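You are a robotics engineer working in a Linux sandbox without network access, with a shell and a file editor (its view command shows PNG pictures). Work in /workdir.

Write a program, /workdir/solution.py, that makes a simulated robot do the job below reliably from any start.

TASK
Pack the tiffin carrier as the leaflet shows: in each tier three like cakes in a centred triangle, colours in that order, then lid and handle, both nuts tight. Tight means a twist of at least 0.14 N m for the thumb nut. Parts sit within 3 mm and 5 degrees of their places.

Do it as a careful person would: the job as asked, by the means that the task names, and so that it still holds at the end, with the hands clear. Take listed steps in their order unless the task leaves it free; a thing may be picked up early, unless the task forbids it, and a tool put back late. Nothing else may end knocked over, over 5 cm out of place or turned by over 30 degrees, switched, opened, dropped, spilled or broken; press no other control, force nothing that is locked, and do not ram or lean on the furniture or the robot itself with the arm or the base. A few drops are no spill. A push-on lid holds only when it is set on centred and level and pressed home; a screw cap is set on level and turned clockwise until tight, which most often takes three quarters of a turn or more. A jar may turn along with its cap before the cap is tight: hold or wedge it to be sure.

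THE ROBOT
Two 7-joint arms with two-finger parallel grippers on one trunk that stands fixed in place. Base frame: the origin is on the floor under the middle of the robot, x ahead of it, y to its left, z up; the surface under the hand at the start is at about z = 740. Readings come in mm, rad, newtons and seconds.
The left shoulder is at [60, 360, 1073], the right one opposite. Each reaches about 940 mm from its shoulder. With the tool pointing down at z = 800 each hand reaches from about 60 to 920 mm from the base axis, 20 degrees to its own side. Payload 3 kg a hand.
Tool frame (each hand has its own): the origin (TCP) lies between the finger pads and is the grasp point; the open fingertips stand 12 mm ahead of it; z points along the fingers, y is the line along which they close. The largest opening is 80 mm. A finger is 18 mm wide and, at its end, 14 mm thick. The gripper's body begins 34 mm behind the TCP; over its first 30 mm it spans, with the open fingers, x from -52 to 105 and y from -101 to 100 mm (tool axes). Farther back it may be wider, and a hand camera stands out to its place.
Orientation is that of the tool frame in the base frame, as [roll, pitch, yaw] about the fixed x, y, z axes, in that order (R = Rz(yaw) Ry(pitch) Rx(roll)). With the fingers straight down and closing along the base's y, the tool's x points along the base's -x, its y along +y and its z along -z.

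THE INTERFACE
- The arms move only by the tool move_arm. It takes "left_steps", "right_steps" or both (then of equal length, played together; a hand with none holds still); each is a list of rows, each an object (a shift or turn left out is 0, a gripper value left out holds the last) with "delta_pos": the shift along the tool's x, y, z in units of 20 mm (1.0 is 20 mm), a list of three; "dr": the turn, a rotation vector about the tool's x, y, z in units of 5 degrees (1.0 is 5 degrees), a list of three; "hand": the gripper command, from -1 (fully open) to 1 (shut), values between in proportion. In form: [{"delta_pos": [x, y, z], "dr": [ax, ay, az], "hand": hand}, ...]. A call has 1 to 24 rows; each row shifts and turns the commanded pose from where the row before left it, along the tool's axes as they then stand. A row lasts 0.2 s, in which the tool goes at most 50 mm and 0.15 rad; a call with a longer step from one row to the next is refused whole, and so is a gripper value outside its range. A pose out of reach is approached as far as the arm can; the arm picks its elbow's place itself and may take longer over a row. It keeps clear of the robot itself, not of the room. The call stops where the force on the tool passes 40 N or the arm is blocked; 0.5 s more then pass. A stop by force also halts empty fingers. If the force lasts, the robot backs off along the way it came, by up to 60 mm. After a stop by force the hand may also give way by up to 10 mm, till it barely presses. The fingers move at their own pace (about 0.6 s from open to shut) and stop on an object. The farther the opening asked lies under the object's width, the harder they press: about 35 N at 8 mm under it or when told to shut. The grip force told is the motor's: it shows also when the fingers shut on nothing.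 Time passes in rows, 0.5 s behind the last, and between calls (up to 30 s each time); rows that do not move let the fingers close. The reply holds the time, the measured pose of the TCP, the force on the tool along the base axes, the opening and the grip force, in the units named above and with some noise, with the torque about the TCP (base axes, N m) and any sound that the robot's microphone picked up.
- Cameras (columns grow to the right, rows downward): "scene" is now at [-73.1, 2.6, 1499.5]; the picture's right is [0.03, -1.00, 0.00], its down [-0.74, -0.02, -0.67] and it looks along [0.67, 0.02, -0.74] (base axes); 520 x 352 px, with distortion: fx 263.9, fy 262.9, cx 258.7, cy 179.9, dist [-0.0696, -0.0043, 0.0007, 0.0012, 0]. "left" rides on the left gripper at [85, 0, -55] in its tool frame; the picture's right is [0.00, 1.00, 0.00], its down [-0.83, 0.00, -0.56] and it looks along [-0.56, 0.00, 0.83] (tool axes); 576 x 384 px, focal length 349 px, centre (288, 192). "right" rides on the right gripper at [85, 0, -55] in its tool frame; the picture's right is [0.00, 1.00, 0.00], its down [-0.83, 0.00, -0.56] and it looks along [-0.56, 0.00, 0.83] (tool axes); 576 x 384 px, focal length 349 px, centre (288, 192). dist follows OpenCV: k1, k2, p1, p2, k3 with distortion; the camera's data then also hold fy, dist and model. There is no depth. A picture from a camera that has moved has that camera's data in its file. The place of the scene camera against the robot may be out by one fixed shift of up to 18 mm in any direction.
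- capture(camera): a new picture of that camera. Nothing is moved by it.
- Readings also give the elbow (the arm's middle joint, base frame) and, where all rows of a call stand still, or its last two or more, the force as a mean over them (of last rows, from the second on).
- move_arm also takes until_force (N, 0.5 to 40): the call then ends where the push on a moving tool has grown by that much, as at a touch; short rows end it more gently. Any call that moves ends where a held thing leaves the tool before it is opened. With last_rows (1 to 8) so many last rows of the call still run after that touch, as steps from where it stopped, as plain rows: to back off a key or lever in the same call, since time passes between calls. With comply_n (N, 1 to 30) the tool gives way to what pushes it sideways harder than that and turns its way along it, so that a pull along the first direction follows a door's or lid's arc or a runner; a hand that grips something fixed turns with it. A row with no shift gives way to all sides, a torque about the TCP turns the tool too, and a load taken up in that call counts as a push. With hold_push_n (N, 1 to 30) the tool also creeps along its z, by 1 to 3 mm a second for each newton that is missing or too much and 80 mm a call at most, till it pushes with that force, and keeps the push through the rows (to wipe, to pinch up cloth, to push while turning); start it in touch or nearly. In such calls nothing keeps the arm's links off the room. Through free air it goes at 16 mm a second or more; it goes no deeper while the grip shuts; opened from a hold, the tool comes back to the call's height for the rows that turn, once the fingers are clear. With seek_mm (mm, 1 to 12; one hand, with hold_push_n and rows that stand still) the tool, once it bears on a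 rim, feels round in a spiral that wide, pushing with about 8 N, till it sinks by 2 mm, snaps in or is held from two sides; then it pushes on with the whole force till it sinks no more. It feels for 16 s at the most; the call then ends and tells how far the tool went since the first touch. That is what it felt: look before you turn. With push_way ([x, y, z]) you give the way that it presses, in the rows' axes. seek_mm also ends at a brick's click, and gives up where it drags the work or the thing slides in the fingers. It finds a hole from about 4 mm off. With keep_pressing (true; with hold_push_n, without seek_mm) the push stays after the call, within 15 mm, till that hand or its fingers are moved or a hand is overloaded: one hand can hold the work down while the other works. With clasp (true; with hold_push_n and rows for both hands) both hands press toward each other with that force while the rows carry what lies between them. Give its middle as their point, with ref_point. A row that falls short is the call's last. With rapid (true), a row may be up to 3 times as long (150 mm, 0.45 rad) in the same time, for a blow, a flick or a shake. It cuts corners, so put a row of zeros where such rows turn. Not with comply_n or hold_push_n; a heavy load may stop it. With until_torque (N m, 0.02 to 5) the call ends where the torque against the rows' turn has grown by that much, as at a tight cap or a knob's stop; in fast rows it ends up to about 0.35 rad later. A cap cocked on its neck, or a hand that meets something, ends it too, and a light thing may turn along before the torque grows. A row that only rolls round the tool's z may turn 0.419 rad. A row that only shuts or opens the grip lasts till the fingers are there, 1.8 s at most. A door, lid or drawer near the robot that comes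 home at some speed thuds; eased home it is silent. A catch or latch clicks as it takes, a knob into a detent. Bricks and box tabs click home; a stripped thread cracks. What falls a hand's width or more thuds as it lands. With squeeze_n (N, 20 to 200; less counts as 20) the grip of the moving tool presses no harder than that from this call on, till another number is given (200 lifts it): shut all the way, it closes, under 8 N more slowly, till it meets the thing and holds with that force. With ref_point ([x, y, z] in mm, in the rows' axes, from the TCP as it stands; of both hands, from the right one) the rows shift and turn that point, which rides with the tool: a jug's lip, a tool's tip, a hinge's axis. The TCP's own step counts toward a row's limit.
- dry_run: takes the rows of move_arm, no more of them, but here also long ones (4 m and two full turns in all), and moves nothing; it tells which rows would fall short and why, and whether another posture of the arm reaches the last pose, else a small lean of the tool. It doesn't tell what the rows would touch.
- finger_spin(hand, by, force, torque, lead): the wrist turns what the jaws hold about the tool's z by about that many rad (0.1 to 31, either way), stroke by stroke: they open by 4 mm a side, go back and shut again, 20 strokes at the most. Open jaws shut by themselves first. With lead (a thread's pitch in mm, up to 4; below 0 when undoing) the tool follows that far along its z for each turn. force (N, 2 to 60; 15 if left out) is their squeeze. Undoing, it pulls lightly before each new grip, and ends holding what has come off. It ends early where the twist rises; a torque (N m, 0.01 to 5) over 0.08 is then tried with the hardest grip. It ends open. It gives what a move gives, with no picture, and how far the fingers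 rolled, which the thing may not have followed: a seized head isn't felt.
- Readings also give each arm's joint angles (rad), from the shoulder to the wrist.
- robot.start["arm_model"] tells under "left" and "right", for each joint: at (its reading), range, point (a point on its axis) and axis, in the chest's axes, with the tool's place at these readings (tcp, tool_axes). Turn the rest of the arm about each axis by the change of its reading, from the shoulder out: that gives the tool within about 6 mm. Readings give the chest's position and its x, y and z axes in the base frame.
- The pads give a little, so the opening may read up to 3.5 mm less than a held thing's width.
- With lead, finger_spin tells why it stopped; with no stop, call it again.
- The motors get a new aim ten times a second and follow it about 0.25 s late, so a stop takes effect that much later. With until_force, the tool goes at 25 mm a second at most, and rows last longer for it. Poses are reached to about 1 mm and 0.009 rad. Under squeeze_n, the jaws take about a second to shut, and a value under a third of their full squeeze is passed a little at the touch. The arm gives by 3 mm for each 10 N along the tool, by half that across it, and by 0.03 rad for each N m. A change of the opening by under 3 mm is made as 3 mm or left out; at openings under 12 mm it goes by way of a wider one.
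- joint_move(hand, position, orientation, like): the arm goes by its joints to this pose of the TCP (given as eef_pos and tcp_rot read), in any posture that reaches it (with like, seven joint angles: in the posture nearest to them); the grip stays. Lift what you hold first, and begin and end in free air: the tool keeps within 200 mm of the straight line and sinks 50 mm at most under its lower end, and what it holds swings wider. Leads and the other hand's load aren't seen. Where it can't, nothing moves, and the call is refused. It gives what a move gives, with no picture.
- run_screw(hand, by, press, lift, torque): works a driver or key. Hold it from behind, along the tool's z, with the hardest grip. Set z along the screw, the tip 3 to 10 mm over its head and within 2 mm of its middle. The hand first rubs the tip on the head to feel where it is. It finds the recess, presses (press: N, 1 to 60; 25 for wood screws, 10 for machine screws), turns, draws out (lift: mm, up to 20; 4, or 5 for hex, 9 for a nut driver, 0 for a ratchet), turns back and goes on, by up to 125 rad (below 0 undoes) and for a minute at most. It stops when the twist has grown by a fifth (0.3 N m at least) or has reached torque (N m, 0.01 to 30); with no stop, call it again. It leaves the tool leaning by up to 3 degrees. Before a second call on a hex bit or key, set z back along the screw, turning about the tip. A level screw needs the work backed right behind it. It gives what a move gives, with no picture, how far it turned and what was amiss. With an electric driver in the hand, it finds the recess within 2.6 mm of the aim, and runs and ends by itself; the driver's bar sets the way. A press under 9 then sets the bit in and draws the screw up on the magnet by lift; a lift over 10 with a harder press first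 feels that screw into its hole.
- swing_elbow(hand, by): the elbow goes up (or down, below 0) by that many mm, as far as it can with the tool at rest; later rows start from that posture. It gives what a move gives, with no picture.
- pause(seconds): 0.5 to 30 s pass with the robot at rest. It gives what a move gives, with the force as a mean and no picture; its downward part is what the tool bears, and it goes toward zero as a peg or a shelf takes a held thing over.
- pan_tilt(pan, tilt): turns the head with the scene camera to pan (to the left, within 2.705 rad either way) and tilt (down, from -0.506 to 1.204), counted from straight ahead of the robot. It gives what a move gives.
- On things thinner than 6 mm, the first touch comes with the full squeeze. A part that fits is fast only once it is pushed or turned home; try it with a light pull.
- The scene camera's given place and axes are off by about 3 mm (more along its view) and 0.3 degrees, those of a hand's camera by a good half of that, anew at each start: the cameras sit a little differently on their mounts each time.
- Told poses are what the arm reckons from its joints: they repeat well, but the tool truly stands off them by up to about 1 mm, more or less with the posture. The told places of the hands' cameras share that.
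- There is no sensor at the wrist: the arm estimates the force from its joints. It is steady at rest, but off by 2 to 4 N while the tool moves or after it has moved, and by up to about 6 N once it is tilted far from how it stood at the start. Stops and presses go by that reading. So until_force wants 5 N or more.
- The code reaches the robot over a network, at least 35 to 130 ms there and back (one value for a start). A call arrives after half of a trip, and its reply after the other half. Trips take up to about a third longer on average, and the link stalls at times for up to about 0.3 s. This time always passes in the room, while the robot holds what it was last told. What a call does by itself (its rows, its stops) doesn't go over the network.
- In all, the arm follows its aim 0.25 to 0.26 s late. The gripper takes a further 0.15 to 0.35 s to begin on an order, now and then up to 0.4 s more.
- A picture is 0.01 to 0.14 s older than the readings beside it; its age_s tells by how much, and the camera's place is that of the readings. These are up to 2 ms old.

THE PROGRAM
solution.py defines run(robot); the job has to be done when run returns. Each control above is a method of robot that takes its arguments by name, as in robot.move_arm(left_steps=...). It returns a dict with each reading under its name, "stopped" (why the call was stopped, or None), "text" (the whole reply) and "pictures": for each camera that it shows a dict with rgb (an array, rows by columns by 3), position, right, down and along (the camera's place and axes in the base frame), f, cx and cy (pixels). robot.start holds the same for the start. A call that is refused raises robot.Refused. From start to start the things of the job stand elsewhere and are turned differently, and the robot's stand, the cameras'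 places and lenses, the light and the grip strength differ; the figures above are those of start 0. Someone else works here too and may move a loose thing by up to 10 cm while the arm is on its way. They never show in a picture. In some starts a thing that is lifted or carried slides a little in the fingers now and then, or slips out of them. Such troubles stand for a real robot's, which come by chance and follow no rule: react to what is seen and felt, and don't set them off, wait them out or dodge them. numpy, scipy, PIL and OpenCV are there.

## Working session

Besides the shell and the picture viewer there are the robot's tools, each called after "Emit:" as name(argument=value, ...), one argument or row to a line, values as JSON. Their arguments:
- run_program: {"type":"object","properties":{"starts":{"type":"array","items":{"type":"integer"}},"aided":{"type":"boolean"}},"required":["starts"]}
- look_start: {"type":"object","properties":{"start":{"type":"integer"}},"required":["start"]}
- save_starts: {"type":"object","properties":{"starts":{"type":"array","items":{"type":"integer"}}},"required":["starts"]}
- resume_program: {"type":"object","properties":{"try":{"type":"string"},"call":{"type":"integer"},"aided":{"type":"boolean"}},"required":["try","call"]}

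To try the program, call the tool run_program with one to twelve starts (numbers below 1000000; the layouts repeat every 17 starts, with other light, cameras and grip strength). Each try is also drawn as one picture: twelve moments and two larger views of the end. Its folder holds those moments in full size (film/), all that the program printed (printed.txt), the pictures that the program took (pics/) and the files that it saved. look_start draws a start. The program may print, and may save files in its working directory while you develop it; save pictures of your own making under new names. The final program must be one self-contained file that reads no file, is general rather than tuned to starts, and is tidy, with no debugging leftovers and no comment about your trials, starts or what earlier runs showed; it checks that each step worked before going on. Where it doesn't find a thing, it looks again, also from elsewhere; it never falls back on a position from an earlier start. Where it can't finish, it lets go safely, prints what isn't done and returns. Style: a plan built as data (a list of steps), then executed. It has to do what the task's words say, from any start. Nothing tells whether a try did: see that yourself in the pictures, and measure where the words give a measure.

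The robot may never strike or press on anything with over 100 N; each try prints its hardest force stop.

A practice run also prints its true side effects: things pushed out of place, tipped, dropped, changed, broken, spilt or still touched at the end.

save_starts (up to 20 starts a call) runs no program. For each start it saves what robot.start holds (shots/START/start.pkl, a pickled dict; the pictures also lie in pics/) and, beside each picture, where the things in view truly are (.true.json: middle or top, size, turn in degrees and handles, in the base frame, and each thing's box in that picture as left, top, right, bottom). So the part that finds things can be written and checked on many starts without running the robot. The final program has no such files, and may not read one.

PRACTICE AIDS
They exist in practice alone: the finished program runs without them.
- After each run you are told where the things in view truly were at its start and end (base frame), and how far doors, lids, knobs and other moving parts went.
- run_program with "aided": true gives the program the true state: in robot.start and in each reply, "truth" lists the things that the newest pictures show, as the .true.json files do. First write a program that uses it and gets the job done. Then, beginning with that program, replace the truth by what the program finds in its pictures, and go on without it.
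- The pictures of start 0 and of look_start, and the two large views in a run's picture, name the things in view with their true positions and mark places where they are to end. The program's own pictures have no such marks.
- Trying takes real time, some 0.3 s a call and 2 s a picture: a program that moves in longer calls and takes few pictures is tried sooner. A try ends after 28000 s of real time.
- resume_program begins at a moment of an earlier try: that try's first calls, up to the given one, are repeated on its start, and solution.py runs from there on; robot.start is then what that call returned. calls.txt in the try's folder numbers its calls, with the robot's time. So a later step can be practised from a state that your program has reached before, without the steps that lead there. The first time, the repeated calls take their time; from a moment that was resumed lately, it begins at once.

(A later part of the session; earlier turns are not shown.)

```bash
cd /workdir; cat dev/p0_head.py dev/p1_geom.py dev/p2_parts.py
```

```text
"""Packs the tiffin carrier in the order of its leaflet.

Lengths are in mm and angles in degrees. A pose is a 4 x 4 matrix in the base frame. A part's own
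origin is the middle of its underside, with x along the line through its two holes or rods.
"""
import functools
import itertools
import math
from collections import Counter, namedtuple

import cv2
import numpy as np
from scipy.spatial import ConvexHull, cKDTree
from scipy.spatial.transform import Rotation


# ---------------------------------------------------------------- geometry

UP = np.array([0.0, 0.0, 1.0])


def vec(*values):
    return np.array(values, float)


def norm(v):
    return np.sqrt(np.einsum('...i,...i', v, v))


def level_distance(a, b):
    return norm((a - b)[..., :2])


def unit(v):
    return v / np.maximum(norm(v), 1e-9)[..., None]


def wrap(angle, period=360.0):
    return (angle + period / 2) % period - period / 2


def bearing(v):
    return math.degrees(math.atan2(v[1], v[0]))


def toward(angle):
    return vec(math.cos(math.radians(angle)), math.sin(math.radians(angle)), 0)


def pose(place=(0, 0, 0), yaw=0.0, pitch=0.0, roll=0.0):
    matrix = np.eye(4)
    matrix[:3, :3] = Rotation.from_euler('xyz', [roll, pitch, yaw], degrees=True).as_matrix()
    matrix[:3, 3] = place
    return matrix


def tool_pose(place, heading=0.0, lean=0.0):
    """Fingers down, the hand's camera facing `heading`, the fingertips leant that way by `lean`."""
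    return pose(place, heading, -lean) @ np.diag([-1.0, 1.0, -1.0, 1.0])


def heading_of(tool):
    return bearing(tool[:3, 1]) - 90


def place_of(matrix):
    return matrix[:3, 3].copy()


def yaw_of(matrix):
    return bearing(matrix[:3, 0])


def tilt_of(matrix):
    return math.degrees(math.acos(min(1.0, abs(matrix[2, 2]))))


def levelled(matrix):
    return pose(place_of(matrix), yaw_of(matrix))


def shifted(matrix, by):
    return pose(by) @ matrix


def raised(matrix, by):
    return shifted(matrix, by * UP)


def nudged(matrix, twist):
    """The pose shifted by twist[:3] and turned about its own origin by twist[3:] (rad, base axes)."""
    result = matrix.copy()
    result[:3, :3] = Rotation.from_rotvec(twist[3:]).as_matrix() @ matrix[:3, :3]
    result[:3, 3] += twist[:3]
    return result


def twist_between(start, end):
    turn = Rotation.from_matrix(end[:3, :3] @ start[:3, :3].T).as_rotvec()
    return np.r_[end[:3, 3] - start[:3, 3], turn]


def inverse(matrix):
    return np.linalg.inv(matrix)


def carried(matrix, points):
    return np.asarray(points, float) @ matrix[:3, :3].T + matrix[:3, 3]


def circle(radius, height, count, centre=(0, 0)):
    angle = (np.arange(count) + 0.5) * 2 * np.pi / count
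    return np.c_[centre[0] + radius * np.cos(angle), centre[1] + radius * np.sin(angle), np.full(count, height)]


# A solid is a box, or an upright cylinder with an optional bore; a shape is a list of solids.
Solid = namedtuple('Solid', 'centre half bore')


def box(x, y, z):
    spans = np.sort(np.array([x, y, z], float))
    return Solid(spans.mean(1), (spans[:, 1] - spans[:, 0]) / 2, None)


def drum(radius, z, centre=(0, 0), bore=0.0):
    return Solid(vec(*centre, (z[0] + z[1]) / 2), vec(radius, radius, abs(z[1] - z[0]) / 2), bore)


def distance_to(shape, points):
    """Signed distance from points to a shape."""
    least, (x, y, z) = np.full(points.shape[:-1], np.inf), np.moveaxis(points, -1, 0)
    for centre, half, bore in shape:
        if bore is None:
            over = [np.abs(x - centre[0]) - half[0], np.abs(y - centre[1]) - half[1]]
        else:
            radial = np.hypot(x - centre[0], y - centre[1])
            over = [np.maximum(radial - half[0], bore - radial) if bore else radial - half[0]]
        over = np.array([*over, np.abs(z - centre[2]) - half[2]])
        least = np.minimum(least, np.sqrt((np.maximum(over, 0) ** 2).sum(0)) + np.minimum(over.max(0), 0))
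    return least


def hidden_by(shape, points, eye, shrink):
    """Which points' lines of sight pass through the shape, taken `shrink` smaller all round."""
    ways, hidden = eye - points + 1e-9, np.zeros(len(points), bool)
    for centre, half, bore in shape:
        start, half = points - centre, np.maximum(half - shrink, 0)
        crossings = (np.array([-half, half])[:, None] - start) / ways
        enter = np.maximum(crossings.min(0).max(1), 2 / norm(ways))
        leave = np.minimum(crossings.max(0).min(1), 1)
        through = enter < leave
        if bore is not None:
            nearest = np.clip(-(start * ways)[:, :2].sum(1) / norm(ways[:, :2]) ** 2, enter, leave)
            radial = norm(start[:, :2] + np.array([nearest, enter, leave])[..., None] * ways[:, :2])
            through &= (radial[0] < half[0]) & (radial.max(0) > bore + shrink)
        hidden |= through
    return hidden


def skin_of(shape, spacing=4.0):
    """Points spread over a shape's surface."""
    clouds = []
    for centre, half, bore in shape:
        axes = [np.linspace(-h, h, int(2 * h / spacing) + 2) for h in half]
        grid = np.stack(np.meshgrid(*axes), -1).reshape(-1, 3)
        if bore is None:
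            clouds.append(centre + grid[np.isclose(np.abs(grid), half).any(1)])
            continue
        radial = np.hypot(grid[:, 0], grid[:, 1])
        clouds.append(centre + grid[np.isclose(grid[:, 2], half[2]) & (radial < half[0]) & (radial > bore)])
        clouds += [centre + circle(r, z, int(6.3 * r / spacing) + 4) for r in (half[0], bore) if r for z in axes[2]]
    return np.vstack(clouds)



# ---------------------------------------------------------------- the parts

TABLE = 740.0
HOLES = (-79.0, 79.0)
ROD_TOP, DISH_FLOOR, DISH_RIM = 180.0, 8.0, 12.0
TIER_RIM, TIER_FLOOR, EAR_UNDER, EAR_TOP = 47.0, 8.0, 34.0, 39.0
TIER_PITCH, HANDLE_SEAT, NUT_START, THREAD_PITCH = 42.0, 164.0, 176.0, 1.0
KNOB_TOP, BAR_TOP, NUT_TOP, TRAY_TOP = 30.0, 5.0, 14.0, 6.0
ON_ITS_SIDE = pose(11.3 * UP, roll=-94)

# An edge is a run of points with tangents, the part lying to the left as the camera sees it. Its
# tint weighs red, green and blue so that the left side is the higher; ANY takes every contrast.
Edge = namedtuple('Edge', 'points tangents tint')
ANY, LIGHT = vec(0, 0, 0), vec(0.58, 0.58, 0.58)


def ring(radius, height, eye, centre=(0, 0), tint=ANY, hole=False, side=0, spacing=3.0):
    """A level circle; side 1 keeps the arc that faces the eye, side -1 the far arc."""
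    points = circle(radius, height, max(20, int(6.3 * radius / spacing)), centre)
    outward = unit((points - vec(*centre, height)))
    keep = side * (unit(eye - points) * outward).sum(1) >= 0.05 * abs(side)
    return Edge(points[keep], np.cross(UP, outward[keep]) * (-1 if hole else 1), tint)


def line(start, end, tint=ANY, spacing=2.0):
    start, end = vec(*start), vec(*end)
    count = max(2, int(norm(end - start) / spacing))
    share = (np.arange(count)[:, None] + 0.5) / count
    return Edge(start + share * (end - start), np.tile(unit(end - start), (count, 1)), tint)


def flanks(radius, z, eye, centre=(0, 0), tint=ANY, spacing=2.0):
    """The two outlines of an upright cylinder."""
    middle = vec(*centre, 0)
    away = (eye - middle)[:2]
    spread = math.degrees(math.acos(min(1.0, radius / norm(away))))
    right, left = (middle + radius * toward(bearing(away) + sign * spread) for sign in (1, -1))
    return [line(right + z[0] * UP, right + z[1] * UP, tint, spacing),
            line(left + z[1] * UP, left + z[0] * UP, tint, spacing)]


def outline(profile, eye, tint):
    """The silhouette of a convex turned shape, given as (radius, height) pairs."""
    points = np.vstack([circle(radius, height, 60) for radius, height in profile])
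    ahead = unit(points.mean(0) - eye)
    right = unit(np.cross(ahead, UP + vec(1e-3, 0, 0)))
    rays = points - eye
    flat = np.c_[rays @ right, rays @ np.cross(right, ahead)] / (rays @ ahead)[:, None]
    corners = points[ConvexHull(flat).vertices]
    steps = np.roll(corners, -1, 0) - corners
    counts = np.ceil(norm(steps) / 2.5).astype(int)
    share = np.concatenate([(np.arange(n) + 0.5) / n for n in counts])[:, None]
    return Edge(np.repeat(corners, counts, 0) + share * np.repeat(steps, counts, 0),
                np.repeat(unit(steps), counts, 0), tint)


def frame_edges(eye):
    edges = [ring(64.9, DISH_RIM, eye), ring(61.4, DISH_RIM - 0.4, eye, hole=True, side=-1)]
    for x in HOLES:
        corners = [np.sign(x) * vec(along, across, 0) + 4.5 * UP
                   for along, across in ((67, -11), (90, -11), (90, 11), (67, 11))]
        edges += [line(a, b) for a, b in zip(corners, corners[1:])]
        edges += flanks(3.1, (8, ROD_TOP - 24), eye, (x, 0), spacing=4)
        edges += flanks(3.0, (ROD_TOP - 22, ROD_TOP - 2), eye, (x, 0), spacing=0.8)
        edges.append(ring(2.0, ROD_TOP, eye, (x, 0), side=-1))
    return edges


def tier_edges(eye):
    close = norm(eye - TIER_RIM * UP) < 130
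    step = 1.2 if close else 3.0
    edges = [ring(64.0, TIER_RIM, eye, side=-1), ring(64.0, TIER_RIM - 0.3, eye, tint=LIGHT, side=1, spacing=step),
             ring(61.0, TIER_RIM, eye, tint=LIGHT, hole=True), *flanks(64.0, (6, TIER_RIM - 4), eye, spacing=step)]
    if close:
        edges.append(ring(64.4, TIER_RIM - 2, eye, tint=-LIGHT, side=1, spacing=step))
    for x in HOLES:
        ear = ring(9.5, EAR_TOP, eye, (x, 0), spacing=1.2)
        free = np.abs(ear.points[:, 0]) > abs(x) - 6
        edges += [Edge(ear.points[free], ear.tangents[free], ANY),
                  ring(4.45, EAR_TOP, eye, (x, 0), hole=True, spacing=0.9)]
    return edges


def lid_edges(eye):
    return [ring(65.3, 7.2, eye, tint=vec(-0.3, 0.9, 0.3)), ring(17.9, 28.5, eye, tint=-LIGHT, side=-1, spacing=2),
            ring(16.7, 15.0, eye, tint=-LIGHT, side=1, spacing=2), *flanks(17.6, (18, 27), eye, tint=-LIGHT)]


def handle_edges(eye):
    corners = [(x, y, BAR_TOP) for x, y in ((-91, -11), (91, -11), (91, 11), (-91, 11), (-91, -11))]
    edges = [line(a, b) for a, b in zip(corners, corners[1:])]
    for s in (-1, 1):
        edges += [line((36.8 * s, -8 * s, 41.5), (36.8 * s, 8 * s, 41.5), LIGHT, spacing=1),
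                  line((34.3 * s, 8 * s, 41.5), (34.3 * s, -8 * s, 41.5), LIGHT, spacing=1)]
    return edges + [ring(4.5, BAR_TOP, eye, (x, 0), hole=True, spacing=0.8) for x in HOLES]


def fallen_handle_edges(eye):
    edges = []
    for x, y, z in (((-91, 91), -11, (0, BAR_TOP)), ((-37, -34), -8, (8, 41.7)), ((34, 37), -8, (8, 41.7))):
        corners = carried(ON_ITS_SIDE, [(x[i], y, z[k]) for i, k in ((0, 0), (1, 0), (1, 1), (0, 1), (0, 0))])
        edges += [line(a, b, LIGHT) for a, b in zip(corners, corners[1:])]
    return edges


def nut_edges(eye):
    return [ring(12.8, NUT_TOP, eye, tint=ANY if norm(eye) < 130 else vec(0.4, 0.8, -0.45), spacing=1.5),
            ring(3.0, NUT_TOP, eye, tint=vec(0.7, 0.7, 0), hole=True, spacing=0.8)]


def ang_ku_edges(eye):
    return [outline([(17.7, 0.6), (18.4, 7.4), (17.1, 14.2), (9.6, 20.5)], eye, vec(0.7, -0.7, -0.1))]


def pandan_edges(eye):
    return [outline([(15.5, 0.1), (18.6, 16.9), (16.4, 20.0)], eye, vec(-0.55, 0.8, -0.25)),
            outline([(9.6, 17.9), (8.3, 21.5)], eye, vec(0.6, 0.3, 0.75))]


def apam_edges(eye):
    return [outline([(17.8, 14.5), (18.8, 17.3), (15.0, 23.8)], eye, vec(0.4, 0.4, -0.8))]


# Bounds on log(red / green), log(blue / green) and green in a balanced picture.
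COLOURS = {
    'table': ((0.22, -0.42, 30), (0.42, -0.16, 160)),
    'steel': ((-0.03, -0.21, 95), (0.14, 0.08, 999)),
    'slate': ((-0.22, -0.06, 20), (0.04, 0.25, 125)),
    'mint': ((-0.50, -0.45, 45), (-0.07, -0.06, 999)),
    'pink': ((0.22, -0.10, 40), (0.70, 0.18, 999)),
    'cream': ((0.02, -0.56, 70), (0.20, -0.21, 999)),
    'brass': ((0.22, -3.00, 55), (0.48, -0.68, 150)),
    'red': ((0.70, -1.00, 5), (3.00, 0.35, 999)),
    'leaf': ((-1.20, -2.00, 20), (-0.18, -0.45, 999)),
    'yellow': ((-0.02, -3.00, 105), (0.28, -0.70, 999)),
}

# A patch is a level solid of which some share, all or none, shows a colour from above.
Patch = namedtuple('Patch', 'colour solid share')


def disc(colour, height, radius, bore=0.0, share=1.0):
    return Patch(colour, drum(radius, (height - 1, height + 1), bore=bore), share)


def strip(colour, height, x, y, share=1.0):
    return Patch(colour, box(x, y, (height - 1, height + 1)), share)


class Kind:
    """What a sort of thing looks like. Turned by `period` it looks the same; 0 stands for round."""

    def __init__(self, name, shape, patches, edges=None, period=0, yaws=(0,), roughness=0.0):
        self.name, self.shape, self.patches, self.edges = name, shape, patches, edges
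        self.period, self.yaws, self.roughness = period, yaws, roughness
        self.skin = skin_of(shape, 4.0 if edges else 8.0)
        self.radius, self.height = norm(self.skin[:, :2]).max(), self.skin[:, 2].max()


def tier_kind(name, colour):
    shape = [drum(64, (0, TIER_FLOOR)), drum(64, (0, TIER_RIM), bore=61),
             *(drum(9.5, (EAR_UNDER, EAR_TOP), (x, 0), bore=4.45) for x in HOLES)]
    patches = [disc(colour, TIER_RIM, 61, 45), disc(colour, TIER_RIM, 78, 68, share=0), disc('slate', 28, 14, share=0)]
    return Kind(name, shape, patches, tier_edges, period=180)


def cake_kind(name, height, edges, patches, roughness):
    return Kind(name, [drum(18.5, (0, height - 5)), drum(9, (0, height))], patches, edges, roughness=roughness)


FRAME = Kind('frame', [drum(65, (0, DISH_FLOOR)), drum(65, (0, DISH_RIM), bore=61), box((-90, 90), (-11, 11), (0, 4.5)),
                       *(drum(3, (0, ROD_TOP), (x, 0)) for x in HOLES)],
             [disc('steel', 10, 58), disc('table', 10, 82, 70)], frame_edges, period=180)
GREEN_TIER, PINK_TIER = tier_kind('green tier', 'mint'), tier_kind('pink tier', 'pink')
CREAM_TIER = tier_kind('cream tier', 'cream')
LID = Kind('lid', [drum(65, (0, 7)), drum(48, (0, 11)), drum(28, (0, 14)), drum(17, (0, KNOB_TOP))],
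           [disc('mint', 10, 60, 36), disc('slate', 28, 14)], lid_edges)
HANDLE = Kind('handle', [box((-91, 91), (-11, 11), (0, BAR_TOP)), box((-37, 37), (-8, 8), (28, 43.5)),
                         *(box((s * 34, s * 37), (-8, 8), (0, 41.7)) for s in (-1, 1))],
              [strip('steel', 5, (55, 89), (-9, 9)), strip('steel', 5, (-89, -55), (-9, 9)),
               strip('steel', 5, (-89, 89), (15, 23), share=0), strip('steel', 5, (-89, 89), (-23, -15), share=0),
               strip('steel', 36, (-28, 28), (-4, 4), share=0)], handle_edges, period=180, yaws=range(0, 180, 5))
FALLEN_HANDLE = Kind('handle', [box((-91, 91), (0, 6), (0, 22)), box((-37, 37), (6, 44), (0, 17))],
                     [strip('steel', 22, (-89, 89), (-3, 9), 0.4), strip('steel', 22, (-89, 89), (-19, -11), 0),
                      *(strip('steel', 18, (s * 31, s * 40), (12, 41), 0.25) for s in (-1, 1)),
                      strip('table', 18, (-89, 89), (14, 60), 0.6), strip('table', 22, (-89, 89), (-30, -11), 0.6)],
                     fallen_handle_edges, period=360, yaws=range(0, 360, 5))
NUT = Kind('thumb nut', [drum(13, (0, NUT_TOP))], [disc('brass', 13, 10.5, 5), disc('brass', 13, 22, 16, share=0)],
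           nut_edges, roughness=0.15)
ANG_KU = cake_kind('red cake', 22, ang_ku_edges, [disc('red', 16, 14), disc('red', 16, 27, 22, share=0)], 0.4)
PANDAN = cake_kind('green cake', 23, pandan_edges, [disc('steel', 25, 5), disc('leaf', 23, 17, 12.5)], 0.4)
APAM = cake_kind('yellow cake', 26, apam_edges, [disc('yellow', 24, 15), disc('yellow', 24, 27, 22, share=0)], 0.7)
TRAY = Kind('tray', [box((-66, 66), (-166, 166), (0, TRAY_TOP))],
            [strip('leaf', 6, (-58, 58), (-158, 158)), strip('table', 6, (-66, 66), (-166, 166), share=0)],
            yaws=range(-20, 21, 2))
LEAFLET = Kind('leaflet', [box((0.577 * z - 4, 0.577 * z + 16), (-215, 215), (z, z + 18)) for z in range(0, 270, 18)],
               [strip('steel', 14, (2, 14), (-205, 205)), strip('steel', 90, (40, 64), (-205, 205)),
                strip('table', 0, (-24, -6), (-205, 205))], yaws=range(-20, 21, 2))
CARRIER = Kind('carrier', [drum(65, (0, 145)), box((-91, 91), (-11, 11), (0, 4.5)), box((-37, 37), (-8, 8), (145, 208)),
                           *(drum(11, (0, ROD_TOP), (x, 0)) for x in HOLES)], [])
CAKES, TIERS = (ANG_KU, PANDAN, APAM), (GREEN_TIER, PINK_TIER, CREAM_TIER)
FALLEN = {HANDLE: FALLEN_HANDLE}
STOCK = {TRAY: 1, LEAFLET: 1, FRAME: 1, LID: 1, HANDLE: 1, **dict.fromkeys(TIERS, 1), NUT: 2, **dict.fromkeys(CAKES, 3)}


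class Thing:
    """One thing in the room; `support` is the share of its edges that the last fit found."""

    def __init__(self, kind, where):
        self.kind, self.pose = kind, where.copy()
        self.support, self.seen = 0.0, 0

    @property
    def place(self):
        return place_of(self.pose)

    @property
    def skin(self):
        return carried(self.pose, self.kind.skin)

    @property
    def confirmed(self):
        return self.seen >= 20 and self.support > (0.3 if self.kind in CAKES else 0.6)

    def distance(self, points):
        return distance_to(self.kind.shape, carried(inverse(self.pose), points))


HAND_CORNERS = [(x, side * y, z) for x, y, z in ((109, 14, -45), (-52, 18, -41), (19, 101, -34), (-19, 101, -34))
                for side in (-1, 1)]


@functools.cache
def hand_shape(gap):
    """The gripper and wrist in the tool frame, with the fingers `gap` apart."""
    shape = [box((-18.5, 18.5), (-101, 101), (-100, -34)), box((-22, 22), (0, 101), (-100, -55)),
             box((-26, 26), (-55, 55), (-100, -34)), drum(34, (-110, -65)), drum(45, (-260, -100)),
             box((-32, 32), (0, 92), (-160, -88)), box((-39, 39), (0, 55), (-160, -95)), drum(26, (-145, -103), (-45, 45)),
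             box((-8, 8), (-108, -40), (-122, -80)), box((-52, -25), (-18, 18), (-82, -41)),
             box((71, 109), (-14, 14), (-83, -45)), box((25, 80), (-6, 6), (-96, -66))]
    return shape + finger_shape(gap)


def finger_shape(gap):
    sections = ((9, 0, 15, (-7, 12)), (9.5, 6, 19, (-14, -7)), (10, 10, 22.2, (-19, -14)),
                (10, 11, 24.2, (-24, -19)), (10.5, 12, 26, (-34, -24)))
    return [box((-half, half), (s * (gap / 2 + inner), s * (gap / 2 + outer)), z)
            for half, inner, outer, z in sections for s in (-1, 1)]
```

```bash
cd /workdir; cat dev/p3_fit.py dev/p4_arm.py
```

```text
# ---------------------------------------------------------------- measuring in pictures

TABLE_COLOUR = vec(122, 88, 65)


def colour_balance(picture):
    """Gains that give the brown table, which fills much of the picture, its usual colour."""
    pixels = cv2.blur(picture['rgb'], (4, 4))[::4, ::4].reshape(-1, 3) + 1.0
    chroma = np.log(pixels[:, ::2] / pixels[:, 1:2])
    brown = (np.abs(chroma - (0.30, -0.30)) < (0.18, 0.25)).all(1)
    if brown.sum() < 300:
        return vec(1, 1, 1)
    brown &= norm(chroma - np.median(chroma[brown], 0)) < 0.15
    return TABLE_COLOUR / np.median(pixels[brown], 0)


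class View:
    """A hand camera's picture; `mount` corrects the camera's told place on the hand."""

    def __init__(self, picture, tool, gap, mount, balance):
        self.tool, self.gap = tool, gap
        self.focus, self.centre = picture['f'], vec(picture['cx'], picture['cy']) - 0.5
        told = np.eye(4)
        told[:3] = np.c_[picture['right'], picture['down'], picture['along'], picture['position']]
        self.camera = tool @ nudged(inverse(tool) @ told, mount)
        self.rgb = cv2.GaussianBlur((picture['rgb'] * balance).astype(np.float32), (0, 0), 0.7)
        self.open = self.beside_fingers()

    def beside_fingers(self):
        mask = np.ones(self.rgb.shape[:2], np.uint8)
        for centre, half, _ in finger_shape(self.gap):
            corners = centre + (half + 1.2) * np.array(list(itertools.product((-1, 1), repeat=3)))
            pixels = self.project(carried(self.tool, corners))
            cv2.fillConvexPoly(mask, cv2.convexHull(pixels.round().astype(np.int32)), 0)
        mask[:3] = mask[-3:] = mask[:, :3] = mask[:, -3:] = 0
        return mask

    @property
    def eye(self):
        return self.camera[:3, 3]

    def steepness(self):
        """A weight for each pixel: high where it looks straight down, zero behind the fingers."""
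        rows, columns = np.indices(self.open.shape)
        rays = np.dstack([columns - self.centre[0], rows - self.centre[1], np.full(rows.shape, self.focus)])
        return np.float32(self.open * np.maximum(-unit(rays) @ self.camera[2, :3], 0) ** 6)

    def chroma(self):
        rgb = self.rgb + 4
        return np.dstack([np.log(rgb[..., ::2] / rgb[..., 1:2]), rgb[..., 1]])

    def colour_mask(self, colour):
        return cv2.inRange(self.chroma, *COLOURS[colour]) > 0

    def project(self, points):
        local = (points - self.eye) @ self.camera[:3, :3]
        return local[..., :2] / np.maximum(local[..., 2:], 1.0) * self.focus + self.centre

    def sample(self, image, pixels):
        flat = pixels.reshape(-1, 2).astype(np.float32)
        grid = np.resize(flat, (len(flat) // 512 + 1, 512, 2))
        values = cv2.remap(image, grid, None, cv2.INTER_LINEAR)
        return values.reshape(-1, *image.shape[2:])[:len(flat)].reshape(*pixels.shape[:-1], *image.shape[2:])

    def shows(self, points, screens=()):
        """Which points lie in the picture, behind neither the fingers nor the screening things."""
        pixels = self.project(points)
        shown = ((pixels > 3) & (pixels < vec(*self.open.shape[::-1]) - 4)).all(1)
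        shapes = [(thing.kind.shape, thing.pose, 0.5 + 3 * thing.kind.roughness) for thing in screens]
        for shape, where, shrink in [(finger_shape(self.gap), self.tool, -0.8), *shapes]:
            local = inverse(where)
            shown[shown] = ~hidden_by(shape, carried(local, points[shown]), carried(local, self.eye), shrink)
        return shown

    def edges_of(self, thing, screens=()):
        """The thing's edge points that this view can show, in its own frame, with tangents and tints."""
        edges = thing.kind.edges(carried(inverse(thing.pose), self.eye))
        points, tangents = (np.vstack([edge[k] for edge in edges]) for k in (0, 1))
        tints = np.vstack([np.tile(edge.tint, (len(edge.points), 1)) for edge in edges])
        shown = self.shows(carried(thing.pose, points), screens)
        return points[shown], tangents[shown], tints[shown]

    def normals(self, points, tangents):
        along = unit(self.project(points + 0.1 * tangents) - self.project(points))
        return np.stack([-along[..., 1], along[..., 0]], -1)

    def contrast(self, pixels, normals, tints, blur=0.0):
        """How much the colour steps across edges at these pixels."""
        image = cv2.GaussianBlur(self.rgb, (0, 0), blur) if blur > 0.75 else self.rgb
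        across = max(0.75, 1.5 * blur) * normals
        step = self.sample(image, pixels - across) - self.sample(image, pixels + across)
        return np.where(tints.any(-1), (step * tints).sum(-1), norm(step))

    def find_edges(self, points, tangents, tints, reach, blur=0.0):
        """For each model point the best edge within `reach` pixels: place, normal and trust."""
        pixels, normals = self.project(points), self.normals(points, tangents)
        offsets = np.arange(-reach - 0.5, reach + 0.6, 0.5)
        probes = pixels + offsets[:, None, None] * normals
        aside = normals[:, ::-1] * (1, -1)
        strength = self.contrast(np.array([probes - aside, probes, probes + aside]), normals, tints, blur).mean(0)
        before, middle, after = strength[:-2], strength[1:-1], strength[2:]
        merit = ((middle >= before) & (middle > after) & (middle > 5)) * np.sqrt(np.abs(middle))
        merit *= np.exp(-0.7 * (offsets[1:-1, None] / reach) ** 2)
        best = merit.argmax(0), np.arange(len(points))
        before, middle, after = before[best], middle[best], after[best]
        offset = offsets[1:-1][best[0]] + 0.25 * (after - before) / np.maximum(2 * middle - before - after, 1e-6)
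        trust = (merit[best] > 0) * np.clip(middle / 25, 0, 1)
        return pixels + np.clip(offset, -reach, reach)[:, None] * normals, normals, trust


def span(limit, step):
    count = math.ceil(limit / step)
    return np.arange(-count, count + 1) * step


def edge_scores(thing, twists, views, screens, blur=0.0):
    """How well the thing's edges stand out in the views when it is moved by each of the twists."""
    turns = (Rotation.from_rotvec(twists[:, 3:]).as_matrix() @ thing.pose[:3, :3]).transpose(0, 2, 1)
    scores = np.zeros(len(twists))
    for view in views:
        points, tangents, tints = view.edges_of(thing, {thing, *screens})
        if len(points):
            world = points @ turns + (thing.place + twists[:, :3])[:, None]
            pixels = view.project(world)
            contrast = view.contrast(pixels, view.normals(world, tangents @ turns), tints, blur)
            scores += (np.clip(contrast, -10, 30) * view.sample(view.open, pixels)).sum(1)
    return scores


def search(thing, views, screens=(), side=0.0, yaw=0.0, pivot=None):
    """Moves a standing thing, within these limits, to where its edges stand out best."""
    step = max(side / 10, 1.5 * min(norm(thing.place - view.eye) / view.focus for view in views))
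    ranges = span(side, step), span(side, step), span(math.radians(yaw), step / thing.kind.radius)
    twists = np.array([(x, y, 0, 0, 0, turn) for x, y, turn in itertools.product(*ranges)])
    if pivot is not None:
        twists[:, :3] += Rotation.from_rotvec(twists[:, 3:]).apply(thing.place - pivot) + pivot - thing.place
    thing.pose = nudged(thing.pose, twists[edge_scores(thing, twists, views, screens).argmax()])


def search_in_hand(thing, view, play):
    """Moves a held thing to where its edges stand out best, by random trials from coarse to fine.

    `play` is how far it may have slid along the tool's three axes and turned about them.
    """
    chance, axes, lever = np.random.default_rng(0), view.tool[:3, :3], thing.place - place_of(view.tool)
    freedom = np.r_[play[:3], np.radians(play[3:])]
    slides = chance.uniform(-1, 1, (1500, 6)) * freedom
    for blur in (6, 4, 2.5, 1.5):
        turns = slides[:, 3:] @ axes.T
        twists = np.c_[slides[:, :3] @ axes.T + Rotation.from_rotvec(turns).apply(lever) - lever, turns]
        best = np.argsort(-edge_scores(thing, twists, [view], (), blur))[:20]
        slides = np.vstack([slides[best], np.repeat(slides[best], 30, 0) + chance.normal(0, blur / 40, (600, 6)) * freedom])
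    thing.pose = nudged(thing.pose, twists[best[0]])


def fit(freedom, views, screens=(), reaches=(4, 3, 2, 1.5, 1.5), view_spread=0.1, mount_spread=1e-3, drifts=()):
    """Fits things' edges to the views by robust least squares.

    `freedom` gives for each thing how far it may be off: sideways, in height, in tilt and in yaw.
    Each view may shift on its own by about view_spread, and all together on the hand by about
    mount_spread; the twist of that common shift is returned. `drifts` are first guesses of the views' shifts.
    """
    things = list(freedom)
    camera_spread = np.r_[1, 1, 1, np.radians([0.12] * 3)]
    spread = np.concatenate([np.r_[side, side, height, np.radians([tilt, tilt, yaw if thing.kind.period else 1e-3])]
                             for thing, (side, height, tilt, yaw) in freedom.items()]
                            + [camera_spread * view_spread] * len(views) + [camera_spread * mount_spread])
    total, cameras = np.zeros(len(spread)), [view.camera for view in views]
    for view, own, drift in zip(views, total.reshape(-1, 6)[len(things):], drifts):
        view.camera, own[:3] = shifted(view.camera, drift), drift
    for round_number, reach in enumerate(reaches):
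        if round_number in (0, 2):
            models = [(t, v, *view.edges_of(thing, {*things, *screens}))
                      for t, thing in enumerate(things) for v, view in enumerate(views)]
        matches = []
        for t, v, points, tangents, tints in models:
            if len(points):
                thing, view = things[t], views[v]
                world = carried(thing.pose, points)
                slack = (thing.kind.roughness + 0.1) * view.focus / np.median(norm(world - view.eye))
                found = view.find_edges(world, tangents @ thing.pose[:3, :3].T, tints, reach + 2 * slack, slack)
                matches.append((t, v, points, slack, *found))
        for _ in range(3):
            matrix, pull = np.diag(spread ** -2.0), -total / spread ** 2
            hits, counts = np.zeros((2, len(things)))
            for t, v, points, slack, targets, normals, trust in matches:
                view, world = views[v], carried(things[t].pose, points)
                pixels = view.project(world)
                miss = ((targets - pixels) * normals).sum(1)
                slope = np.c_[normals * view.focus, -((pixels - view.centre) * normals).sum(1)]
                slope = slope / ((world - view.eye) @ view.camera[:3, 2])[:, None] @ view.camera[:3, :3].T
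                lever = np.cross(world - view.eye, slope)
                rows = np.zeros((len(world), len(spread) // 6, 6))
                rows[:, t] = np.c_[slope, np.cross(world - things[t].place, slope)]
                rows[:, len(things) + v] = -np.c_[slope, lever]
                rows[:, -1] = -np.c_[slope @ view.tool[:3, :3], lever @ view.tool[:3, :3]]
                rows = rows.reshape(len(world), -1)
                weight = trust / (1 + (miss / (0.3 * reach + 2 * slack)) ** 2) ** 2 / (1 + slack ** 2)
                matrix += rows.T @ (rows * weight[:, None])
                pull += rows.T @ (weight * miss)
                hits[t] += ((np.abs(miss) < 1 + 1.5 * slack) & (trust > 0.3)).sum()
                counts[t] += len(miss)
            step = np.linalg.solve(matrix, pull)
            total += step
            twists = step.reshape(-1, 6)
            for thing, twist, hit, count in zip(things, twists, hits, counts):
                thing.pose, thing.support, thing.seen = nudged(thing.pose, twist), hit / max(count, 1), int(hit)
            for view, twist in zip(views, twists[len(things):]):
                view.camera = nudged(view.camera, twist + (twists[-1].reshape(2, 3) @ view.tool[:3, :3].T).ravel())
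    for view, camera in zip(views, cameras):
        view.fitted = view.camera  # DEV
        view.camera = camera
    return total[-6:]


class Chart:
    """Views laid over one another on a level grid, to find things by their colours."""

    CELL = 2.0

    def __init__(self, views, low, high):
        self.views, self.low = views, vec(*low[:2])
        self.size = tuple(int(cells) for cells in (vec(*high[:2]) - self.low) / self.CELL)
        self.layers = {}

    def layer(self, colour, height):
        """For each cell at that height, the share of the views that show the colour there."""
        if (colour, height) not in self.layers:
            sums = np.zeros((*self.size[::-1], 2), np.float32)
            for view in self.views:
                plane = np.c_[self.CELL * np.eye(3)[:, :2], vec(*self.low, height) - view.eye]
                lens = np.array([[view.focus, 0, view.centre[0]], [0, view.focus, view.centre[1]], [0, 0, 1]])
                image = np.dstack([view.colour_mask(colour) * view.steepness, view.steepness])
                sums += cv2.warpPerspective(image, lens @ view.camera[:3, :3].T @ plane, self.size,
                                            flags=cv2.INTER_LINEAR | cv2.WARP_INVERSE_MAP)
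            self.layers[colour, height] = sums[..., 0] / (sums[..., 1] + 1e-4)
        return self.layers[colour, height]

    def likeness(self, kind, yaw, level):
        steps = span(self.CELL * int(kind.radius / self.CELL + 12), self.CELL)
        score = 1.0
        for colour, solid, share in kind.patches:
            grid = np.stack([*np.meshgrid(steps, steps), np.full((len(steps),) * 2, solid.centre[2])], -1)
            kernel = np.float32(distance_to([solid], carried(pose(yaw=-yaw), grid)) <= 0)
            shown = cv2.filter2D(self.layer(colour, level + solid.centre[2]), -1, kernel / kernel.sum(),
                                 borderType=cv2.BORDER_CONSTANT)
            score = score * (np.minimum(shown / share, 1) if share else 1 - shown)
        return score

    def find(self, kind, level=TABLE):
        """Yields likely things of a kind, the likeliest first."""
        scores = np.array([self.likeness(kind, yaw, level) for yaw in kind.yaws])
        best = scores.max(0)
        while best.max() > 0.35:
            row, column = np.unravel_index(best.argmax(), best.shape)
            thing = Thing(kind, pose((*(self.low + self.CELL * vec(column, row)), level),
                                     kind.yaws[scores[:, row, column].argmax()]))
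            thing.likeness = best.max()  # DEV
            yield thing
            cv2.circle(best, (int(column), int(row)), int(1.4 * kind.radius / self.CELL), 0, -1)


# ---------------------------------------------------------------- the arms

CAMERA_PLACE, CAMERA_AXIS = vec(85, 0, -55), unit(vec(-85, 0, 125))
UPPER_ARM, FOREARM, FULL_STRETCH, ELBOW_KINK = 326.6, 392.8, 713.0, math.radians(12)
ELBOW_UP = [0.0, -0.25, 0.0, 2.2, 0.0, 1.2, 0.0]
LOAD_ALARM, TOUCH = 'held thing left', 'force on the tool'


class Trouble(Exception):
    """Something went otherwise than planned."""


def viewing_pose(target, distance, heading, lean):
    """The tool pose from which the hand's camera looks straight at the target."""
    tool = tool_pose((0, 0, 0), heading, lean)
    return shifted(tool, target - carried(tool, CAMERA_PLACE + distance * CAMERA_AXIS))


class Arm:
    """One arm with its gripper and camera; both arms share the latest readings."""

    def __init__(self, robot, side, readings):
        self.robot, self.side, self.readings = robot, side, readings
        self.sign = 1 if side == 'left' else -1
        self.shoulder = vec(*readings['chest position']) + (60, 360 * self.sign, 0)
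        self.mount, self.load, self.hold = np.zeros(6), None, None
        self.balance = colour_balance(readings['pictures'][side])

    def reading(self, name):
        return np.array(self.readings[f'{self.side}_{name}'], float)

    @property
    def pose(self):
        return pose(self.reading('eef_pos'), *np.degrees(self.reading('tcp_rot'))[::-1])

    @property
    def place(self):
        return self.reading('eef_pos')

    @property
    def gap(self):
        return float(self.reading('finger_gap'))

    @property
    def holding(self):
        """Whether the readings show something between the fingers."""
        return self.gap > 1.2 and self.reading('grip_force') > 0.5

    @property
    def wound_up(self):
        """Whether the upper arm has crept round its own axis, which in the end drives the shoulder to its stop."""
        return abs(self.reading('joint angles')[2]) > 0.7

    def bearing_to(self, place):
        return bearing(place - self.shoulder)

    def wrist_turn(self, tool):
        """How far the wrist is turned from the middle of its range."""
        return wrap(heading_of(tool) - self.bearing_to(place_of(tool)) + 45 * self.sign)

    def wrist(self, tool, forearm=None):
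        """The wrist's centre for a forearm that points this way; by default as near the shoulder as it can be."""
        flange, axes = carried(tool, (0, 0, -207)), tool[:3, :3]
        outward = bearing((flange - self.shoulder) @ axes)
        swerve = 0 if forearm is None else np.clip(wrap(bearing(forearm @ axes) - outward, 180), -35, 35)
        return flange - 88 * axes @ toward(outward + swerve)

    def forearms(self, tool):
        """The ways that the forearm may point, as the arm swings its elbow to either side of upright."""
        wrist = self.wrist(tool)
        stretch, outward = norm(wrist - self.shoulder), unit(wrist - self.shoulder)
        dip = math.acos(min(1.0, (stretch ** 2 + FOREARM ** 2 - UPPER_ARM ** 2) / (2 * stretch * FOREARM))) + ELBOW_KINK
        upward = unit(UP - outward[2] * outward)
        sideways = np.cross(outward, upward)
        return [math.cos(dip) * outward - math.sin(dip) * unit(upward + swing * sideways) for swing in (-0.8, 0, 0.8)]

    def forearm_clearance(self, tool, cloud):
        """The least distance from the points to the forearm, whose joint stands out on the inner side."""
        least, wrist = np.inf, self.wrist(tool)
        tall = cloud[(cloud[:, 2] > max(TABLE + 10, wrist[2] - 110 - tilt_of(tool))) & (cloud[:, 0] < wrist[0] + 200)]
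        for along in self.forearms(tool) if len(tall) else ():
            inward = self.sign * unit(np.cross(tool[:3, 2], along))
            local = (tall - self.wrist(tool, along)) @ np.c_[along, inward, np.cross(along, inward)]
            least = min(least, norm(local - np.clip(local, (-FOREARM, 0, 0), (0, 100, 0))).min())
        return least - 59 - 0.08 * tilt_of(tool)

    def ease(self, tool):
        """The margin by which the pose is within reach, in mm or degrees; below zero it is not."""
        stretch = norm(self.wrist(tool) - self.shoulder)
        return min(FULL_STRETCH - stretch, stretch - 230 - 4 * tilt_of(tool), 152 - abs(self.wrist_turn(tool)))

    def within_reach(self, tool, margin=4.0):
        """The pose, drawn back toward the shoulder if the arm would be stretched there."""
        excess = norm(self.wrist(tool) - self.shoulder) + margin - FULL_STRETCH
        return shifted(tool, -1.2 * max(0, excess) * toward(self.bearing_to(place_of(tool))))

    def path(self, start, end, stride):
        """Poses from start to end in a straight line, the wrist turning the way that its range allows."""
        turn = self.wrist_turn(end) - self.wrist_turn(start)
        turn += self.bearing_to(place_of(end)) - self.bearing_to(place_of(start))
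        swing = vec(*(place_of(end) - place_of(start)), 0, 0, math.radians(turn))
        tip = twist_between(np.eye(4), inverse(nudged(start, swing)) @ end)
        angle = math.degrees(norm(swing[3:]) + norm(tip[3:]))
        count = math.ceil(max(norm(swing[:3]) / stride, angle / min(7.5, 1.0 + stride / 4), 1e-3))
        return [nudged(start, share * swing) @ nudged(np.eye(4), share * tip) for share in np.arange(1, count + 1) / count]

    def rows(self, target, stride):
        """The rows that lead to the target, and a row of rest."""
        poses = [self.pose, *self.path(self.pose, target, stride)]
        steps = [twist_between(np.eye(4), inverse(here) @ there) for here, there in zip(poses, poses[1:])]
        return [{'delta_pos': (s[:3] / 20).tolist(), 'dr': (np.degrees(s[3:]) / 5).tolist()} for s in steps] + [{}]

    def call(self, control, **arguments):
        try:
            reply = getattr(self.robot, control)(**arguments)
        except self.robot.Refused as refusal:
            raise Trouble(f'{control} was refused: {refusal}') from refusal
        self.readings.update(reply)
        if self.load:
            self.load.pose = self.pose @ self.hold
        return reply

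    def play(self, rows, **options):
        """Plays the rows; returns why they were cut short, or None."""
        size = math.ceil(len(rows) / math.ceil(len(rows) / 24))
        for first in range(0, len(rows), size):
            reply = self.call('move_arm', **{f'{self.side}_steps': rows[first:first + size]}, **options)
            reason = reply['stopped'] or next((key for key in reply if 'out of reach' in key or 'leant on' in key), None)
            if reason:
                return reason
        return None

    def follow(self, target, stride, **options):
        """Goes straight toward the target; returns the touch that ended the move, or None."""
        for _ in range(4):
            reason = self.play(self.rows(target, stride), **options)
            false_alarm = reason and LOAD_ALARM in reason and (self.holding or not self.load or self.load.kind in CAKES)
            if not false_alarm:
                break
        if reason and not ('until_force' in options and TOUCH in reason):
            raise Trouble(f'the {self.side} arm stopped short: {reason}')
        return reason

    def move(self, target, stride=40.0):
        self.follow(target, stride)
        if norm(self.place - place_of(target)) > 6:
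            raise Trouble(f'the {self.side} arm did not arrive')

    def settle(self, target, within=0.5):
        """Trims the pose until it is as near the target as the motors' steps allow."""
        for _ in range(5):
            error = twist_between(self.pose, target)
            if norm(error[:2]) < within and abs(error[2]) < 1 and math.degrees(norm(error[3:])) < 0.75 * within:
                return
            self.move(target, stride=8)

    def press(self, target, force, stride=3.0):
        """Goes slowly toward the target; returns whether a touch ended the move."""
        return self.follow(target, stride, until_force=force) is not None

    def unwind(self):
        self.call('joint_move', hand=self.side, position=self.place.tolist(), orientation=self.reading('tcp_rot').tolist(), like=ELBOW_UP)

    def set_gap(self, gap):
        reason = self.play([{'hand': float(np.clip(1 - gap / 40, -1, 1))}, {}])
        if reason and LOAD_ALARM not in reason:
            raise Trouble(f'the {self.side} fingers stopped: {reason}')
        if reason:
            self.await_fingers(gap)

    def await_fingers(self, gap):
        """Waits until the fingers rest, at that opening or on something."""
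        for _ in range(10):
            before = self.gap
            self.call('pause', seconds=0.6)
            if abs(self.gap - before) < 0.4 and -1.5 < self.gap - gap < (np.inf if self.holding else 1.5):
                return

    def pinch(self, gap):
        """Closes on something soft until it is held lightly and steadily, a little tighter at each try."""
        for opening in (gap, gap - 1, gap - 2):
            if self.gap < opening + 6:
                self.set_gap(opening + 10)
            self.play([{'hand': 1 - opening / 40}, {}])
            felt = []
            for _ in range(4):
                self.call('pause', seconds=0.6)
                felt.append((self.gap, self.reading('grip_force')))
                gaps, forces = np.transpose(felt[-2:])
                if len(felt) > 1 and np.ptp(gaps) < 0.2 and gaps[1] < opening + 0.8 and 0.7 < forces.mean() < 4:
                    return

    def take_up(self, thing):
        """Notes how the thing now sits in the hand."""
        self.load, self.hold = thing, inverse(self.pose) @ thing.pose

    def look(self):
        picture = self.robot.capture(camera=self.side)['pictures'][self.side]
        return View(picture, self.pose, self.gap, self.mount, self.balance)
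```

```bash
cd /workdir; cat dev/p5_room.py
```

```text
# ---------------------------------------------------------------- knowing the room

# How far a thing may be off in a fit: sideways, in height, in tilt and in yaw.
STANDING, CAKE_FREE = (5, 0.5, 0.1, 5), (5, 2, 0.1, 1)
SURVEY = {'left': (450, 170), 'right': (-360, -80)}


def refine(thing, views, screens):
    """Fits a thing that is known to within a few mm; returns whether the views bear it out."""
    views = [view for view in views if view.shows(thing.skin[::20]).mean() > 0.3]
    views = sorted(views, key=lambda view: norm(view.eye - thing.place))[:3]
    if not views:
        return False
    search(thing, views[:1], screens, side=6)
    turned_any_way = thing.kind.period and len(thing.kind.yaws) == 1
    trials = [Thing(thing.kind, thing.pose @ pose(yaw=turn)) for turn in ((0, 60, 120) if turned_any_way else (0,))]
    for trial in trials:
        if thing.kind.period:
            search(trial, views, screens, yaw=32 if turned_any_way else 4)
            search(trial, views[:1], screens, side=2, yaw=4)
        fit({trial: STANDING}, views, screens, view_spread=1.0 if len(views) > 1 else 0.1)
    best = max(trials, key=lambda trial: trial.support)
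    thing.pose, thing.support, thing.seen = best.pose, best.support, best.seen
    return thing.confirmed


def sighting(thing, view, screens, side=5.0):
    """A copy of the thing, fitted to one view."""
    found = Thing(thing.kind, thing.pose)
    search(found, [view], screens, side=side, yaw=2 * bool(thing.kind.period))
    fit({found: STANDING}, [view], screens)
    return found


class Room:
    """The things on the table as last seen, and the moves and looks that keep clear of them."""

    def __init__(self, robot):
        readings = dict(robot.start)
        self.arms = [Arm(robot, side, readings) for side in ('left', 'right')]
        self.things, self.packed, self.table_top = [], [], None

    def one(self, kind):
        for thing in self.things:
            if thing.kind is kind:
                return thing
        raise Trouble(f'the {kind.name} has not been found')

    def loose(self, kind):
        return [thing for thing in self.things if thing.kind is kind and thing not in self.packed]

    def packed_of(self, kind):
        return [thing for thing in self.packed if thing.kind is kind]

    def others(self, *ignored):
        return [thing for thing in self.things if thing not in ignored]

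    def cloud(self, *ignored):
        return np.vstack([thing.skin for thing in self.others(*ignored)] + [np.empty((0, 3))])

    def inside_table(self, place):
        """How far the place lies from the table's edge."""
        return cv2.pointPolygonTest(self.table_top, (float(place[0]), float(place[1])), True)

    def off_tray(self, place):
        """How far the place lies outside the tray's edge."""
        trays = [thing for thing in self.things if thing.kind is TRAY]
        column = [box(*((-half, half) for half in TRAY.shape[0].half[:2]), (-1000, 1000))]
        return min((distance_to(column, carried(inverse(tray.pose), place)) for tray in trays), default=np.inf)

    def on_tray_edge(self, thing):
        """Whether a cake may stand askew, partly on the tray and partly on the table."""
        return thing.kind in CAKES and -4 < self.off_tray(thing.place) < 22 and thing.place[2] < TABLE + 12

    def ground(self, thing):
        """Sets the height of a cake or a loose part to that of what it stands on."""
        if thing in self.packed and thing.kind not in CAKES:
            return
        level = TABLE + TRAY_TOP * np.clip((22 - self.off_tray(thing.place)) / 26, 0, 1) * (thing.kind in (*CAKES, NUT))
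        for tier in self.packed:
            if tier.kind in TIERS and thing.kind in CAKES and level_distance(tier.place, thing.place) < 60:
                level = tier.place[2] + TIER_FLOOR
        thing.pose[2, 3] = level

    @staticmethod
    def clearance(arm, tool, gap, cloud, enough=25.0):
        """The least distance from the hand and forearm to the points, counted up to `enough`."""
        near = carried(inverse(tool), cloud)
        (x, y, z), beyond = np.abs(near.T) - enough, near[:, 2] - enough
        by_fingers = (x < 11) & (y < gap / 2 + 27) & (beyond < 12)
        by_body = (x < 110) & (y < 110) & (beyond < -34)
        near = near[(by_fingers | by_body) & (z < 260)]
        least = distance_to(hand_shape(gap), near).min(initial=enough) if len(near) else enough
        return min(least, arm.forearm_clearance(tool, cloud))

    def travel(self, arm, target):
        """Up, across and down to the target, no higher than it takes to clear everything."""
        cloud = self.cloud(arm.load)

        def free(tool):
            if arm.load:
                near = carried(inverse(tool @ arm.hold), cloud)
                near = near[norm(near) < arm.load.kind.radius + 60]
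                if distance_to(arm.load.kind.shape, near).min(initial=np.inf) < 12:
                    return False
            return self.clearance(arm, tool, arm.gap, cloud) > 15

        lowest = min(arm.place[2], target[2, 3])
        if level_distance(arm.place, place_of(target)) > 40:
            hanging = arm.place[2] - arm.load.skin[:, 2].min() if arm.load else 12
            lowest = max(lowest, TABLE + TIER_RIM + 10 + hanging)
        for height in np.arange(lowest, max(lowest, 1080) + 1, 15):
            start, end = (arm.within_reach(raised(tool, max(0, height - tool[2, 3]))) for tool in (arm.pose, target))
            if all(free(tool) for tool in [end, start, *arm.path(start, end, 25)]):
                break
        corners = [start, end, target]
        way = arm.path(start, end, 25)
        if min(arm.ease(tool) for tool in way) < min(3, arm.ease(start), arm.ease(end)):
            corners[1:1] = [arm.within_reach(tool, 25) for tool in way[len(way) // 4::len(way) // 4 + 1]]
        for corner in corners:
            if norm(twist_between(arm.pose, corner) * (1, 1, 1, 100, 100, 100)) > 2.5:
                arm.move(corner, stride=25 if arm.load else 40)

    def park(self, arm):
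        rest = tool_pose((450, 520 * arm.sign, 1110))
        if norm(arm.place - place_of(rest)) > 20:
            self.travel(arm, rest)
        if arm.wound_up:
            arm.unwind()

    def make_way_for(self, arm):
        self.park(next(other for other in self.arms if other is not arm))

    def nearest_arm(self, place):
        return min(self.arms, key=lambda arm: norm(place - arm.shoulder))

    def look_at(self, arm, target, distance, aside=0.0, lean=-10.0):
        """A view of the target from about that distance and direction, counted from the arm's own side."""
        if arm.wound_up:
            self.park(arm)
        cloud = self.cloud(arm.load)
        changes = itertools.product((0, 40, 80, 140), span(90, 15), span(40, 8))
        for farther, turn, tip in sorted(changes, key=lambda c: 0.4 * c[0] + 0.5 * abs(c[1]) + abs(c[2])):
            tool = viewing_pose(target, distance + farther, arm.bearing_to(target) + aside + turn, lean + tip)
            if abs(lean + tip) < 36 and arm.ease(tool) > 18 and tool[2, 3] > TABLE + 70:
                if self.clearance(arm, tool, 80, cloud) > 20:
                    self.make_way_for(arm)
                    self.travel(arm, tool)
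                    if arm.gap < 70 and not arm.load:
                        arm.set_gap(80)
                    return arm.look()
        raise Trouble(f'the {arm.side} hand has no place to look from')

    def recognise(self, kind, chart, known, level=TABLE):
        """Yields the things of a kind that the chart shows apart from the known ones."""
        def plausible(thing):
            behind = any(thing.place[0] > other.place[0] + 60 for other in known if other.kind is LEAFLET)
            taken = any(other.distance(thing.place + 8 * UP) < 4 for other in known if other.kind is not TRAY)
            return not behind and not taken and self.inside_table(thing.place) > -20

        if not kind.edges:
            yield from chart.find(kind)
            return
        for thing in itertools.islice(filter(plausible, chart.find(kind, level)), STOCK.get(kind, 1) + 3):
            if level == TABLE:
                self.ground(thing)
            height = thing.place[2]
            if refine(thing, chart.views, known):
                thing.pose[2, 3] = height
                yield thing

    def survey(self, shift=(0, 0, 0)):
        """Looks over the whole table and notes all the things that are not packed yet."""
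        views = []
        for arm in self.arms:
            self.make_way_for(arm)
            arm.set_gap(80)
            outer, inner = SURVEY[arm.side]
            for x, y, lean in ((470, outer, -18), (700, outer, -8), (680, inner, -8), (470, inner, -18)):
                self.travel(arm, tool_pose(vec(x, y, 1105) + shift, 0, lean))
                views.append(arm.look())
        self.read_survey(views)

    def read_survey(self, views):
        chart = Chart(views, (260, -800), (1200, 840))
        bare = cv2.erode(np.uint8(chart.layer('table', TABLE) > 0.5), np.ones((5, 5)))
        contour = max(cv2.findContours(bare, cv2.RETR_EXTERNAL, cv2.CHAIN_APPROX_SIMPLE)[0], key=cv2.contourArea)
        self.table_top = np.float32(chart.low + chart.CELL * cv2.convexHull(contour))
        self.things = list(self.packed)
        for kind, count in STOCK.items():
            found = self.recognise(kind, chart, self.things)
            if kind in FALLEN:
                found = itertools.chain(found, self.recognise(FALLEN[kind], chart, self.things))
            for thing in itertools.islice(found, count - len(self.packed_of(kind))):
                self.things.append(thing)

    def missing(self):
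        found = Counter(thing.kind.name for thing in self.things)
        return [kind.name for kind, count in STOCK.items() if found[kind.name] < count]

    def locate(self, arm, thing):
        """Finds a loose thing anew, near where it was last seen; returns the view that shows it."""
        close = 190 + 1.2 * thing.kind.radius
        level = thing.place[2] if thing in self.packed else TABLE
        for distance, aside, lean in ((close, 30, -26), (380, 0, -10), (380, -70, -10)):
            view = self.look_at(arm, thing.place + 10 * UP, distance, aside * arm.sign, lean)
            chart = Chart([view], thing.place - 230, thing.place + 230)
            found = list(self.recognise(thing.kind, chart, self.others(thing), level))
            if found:
                thing.pose = min(found, key=lambda other: norm(other.place - thing.place)).pose
                return view
        raise Trouble(f'the {thing.kind.name} is not where it was')

    def find_moved(self, view, *ignored):
        """Looks for the loose things that this view should show plainly and does not; returns them."""
        moved = [thing for thing in self.others(*self.packed, *ignored) if thing.kind.edges
                 and view.shows(thing.skin[::10], self.others(thing)).mean() > 0.85
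                 and not sighting(thing, view, self.others(thing), side=7).confirmed]
        for thing in moved:
            LOG('moved?', self.arms[0], thing)  # DEV
            self.locate(self.nearest_arm(thing.place), thing)
        return moved
```

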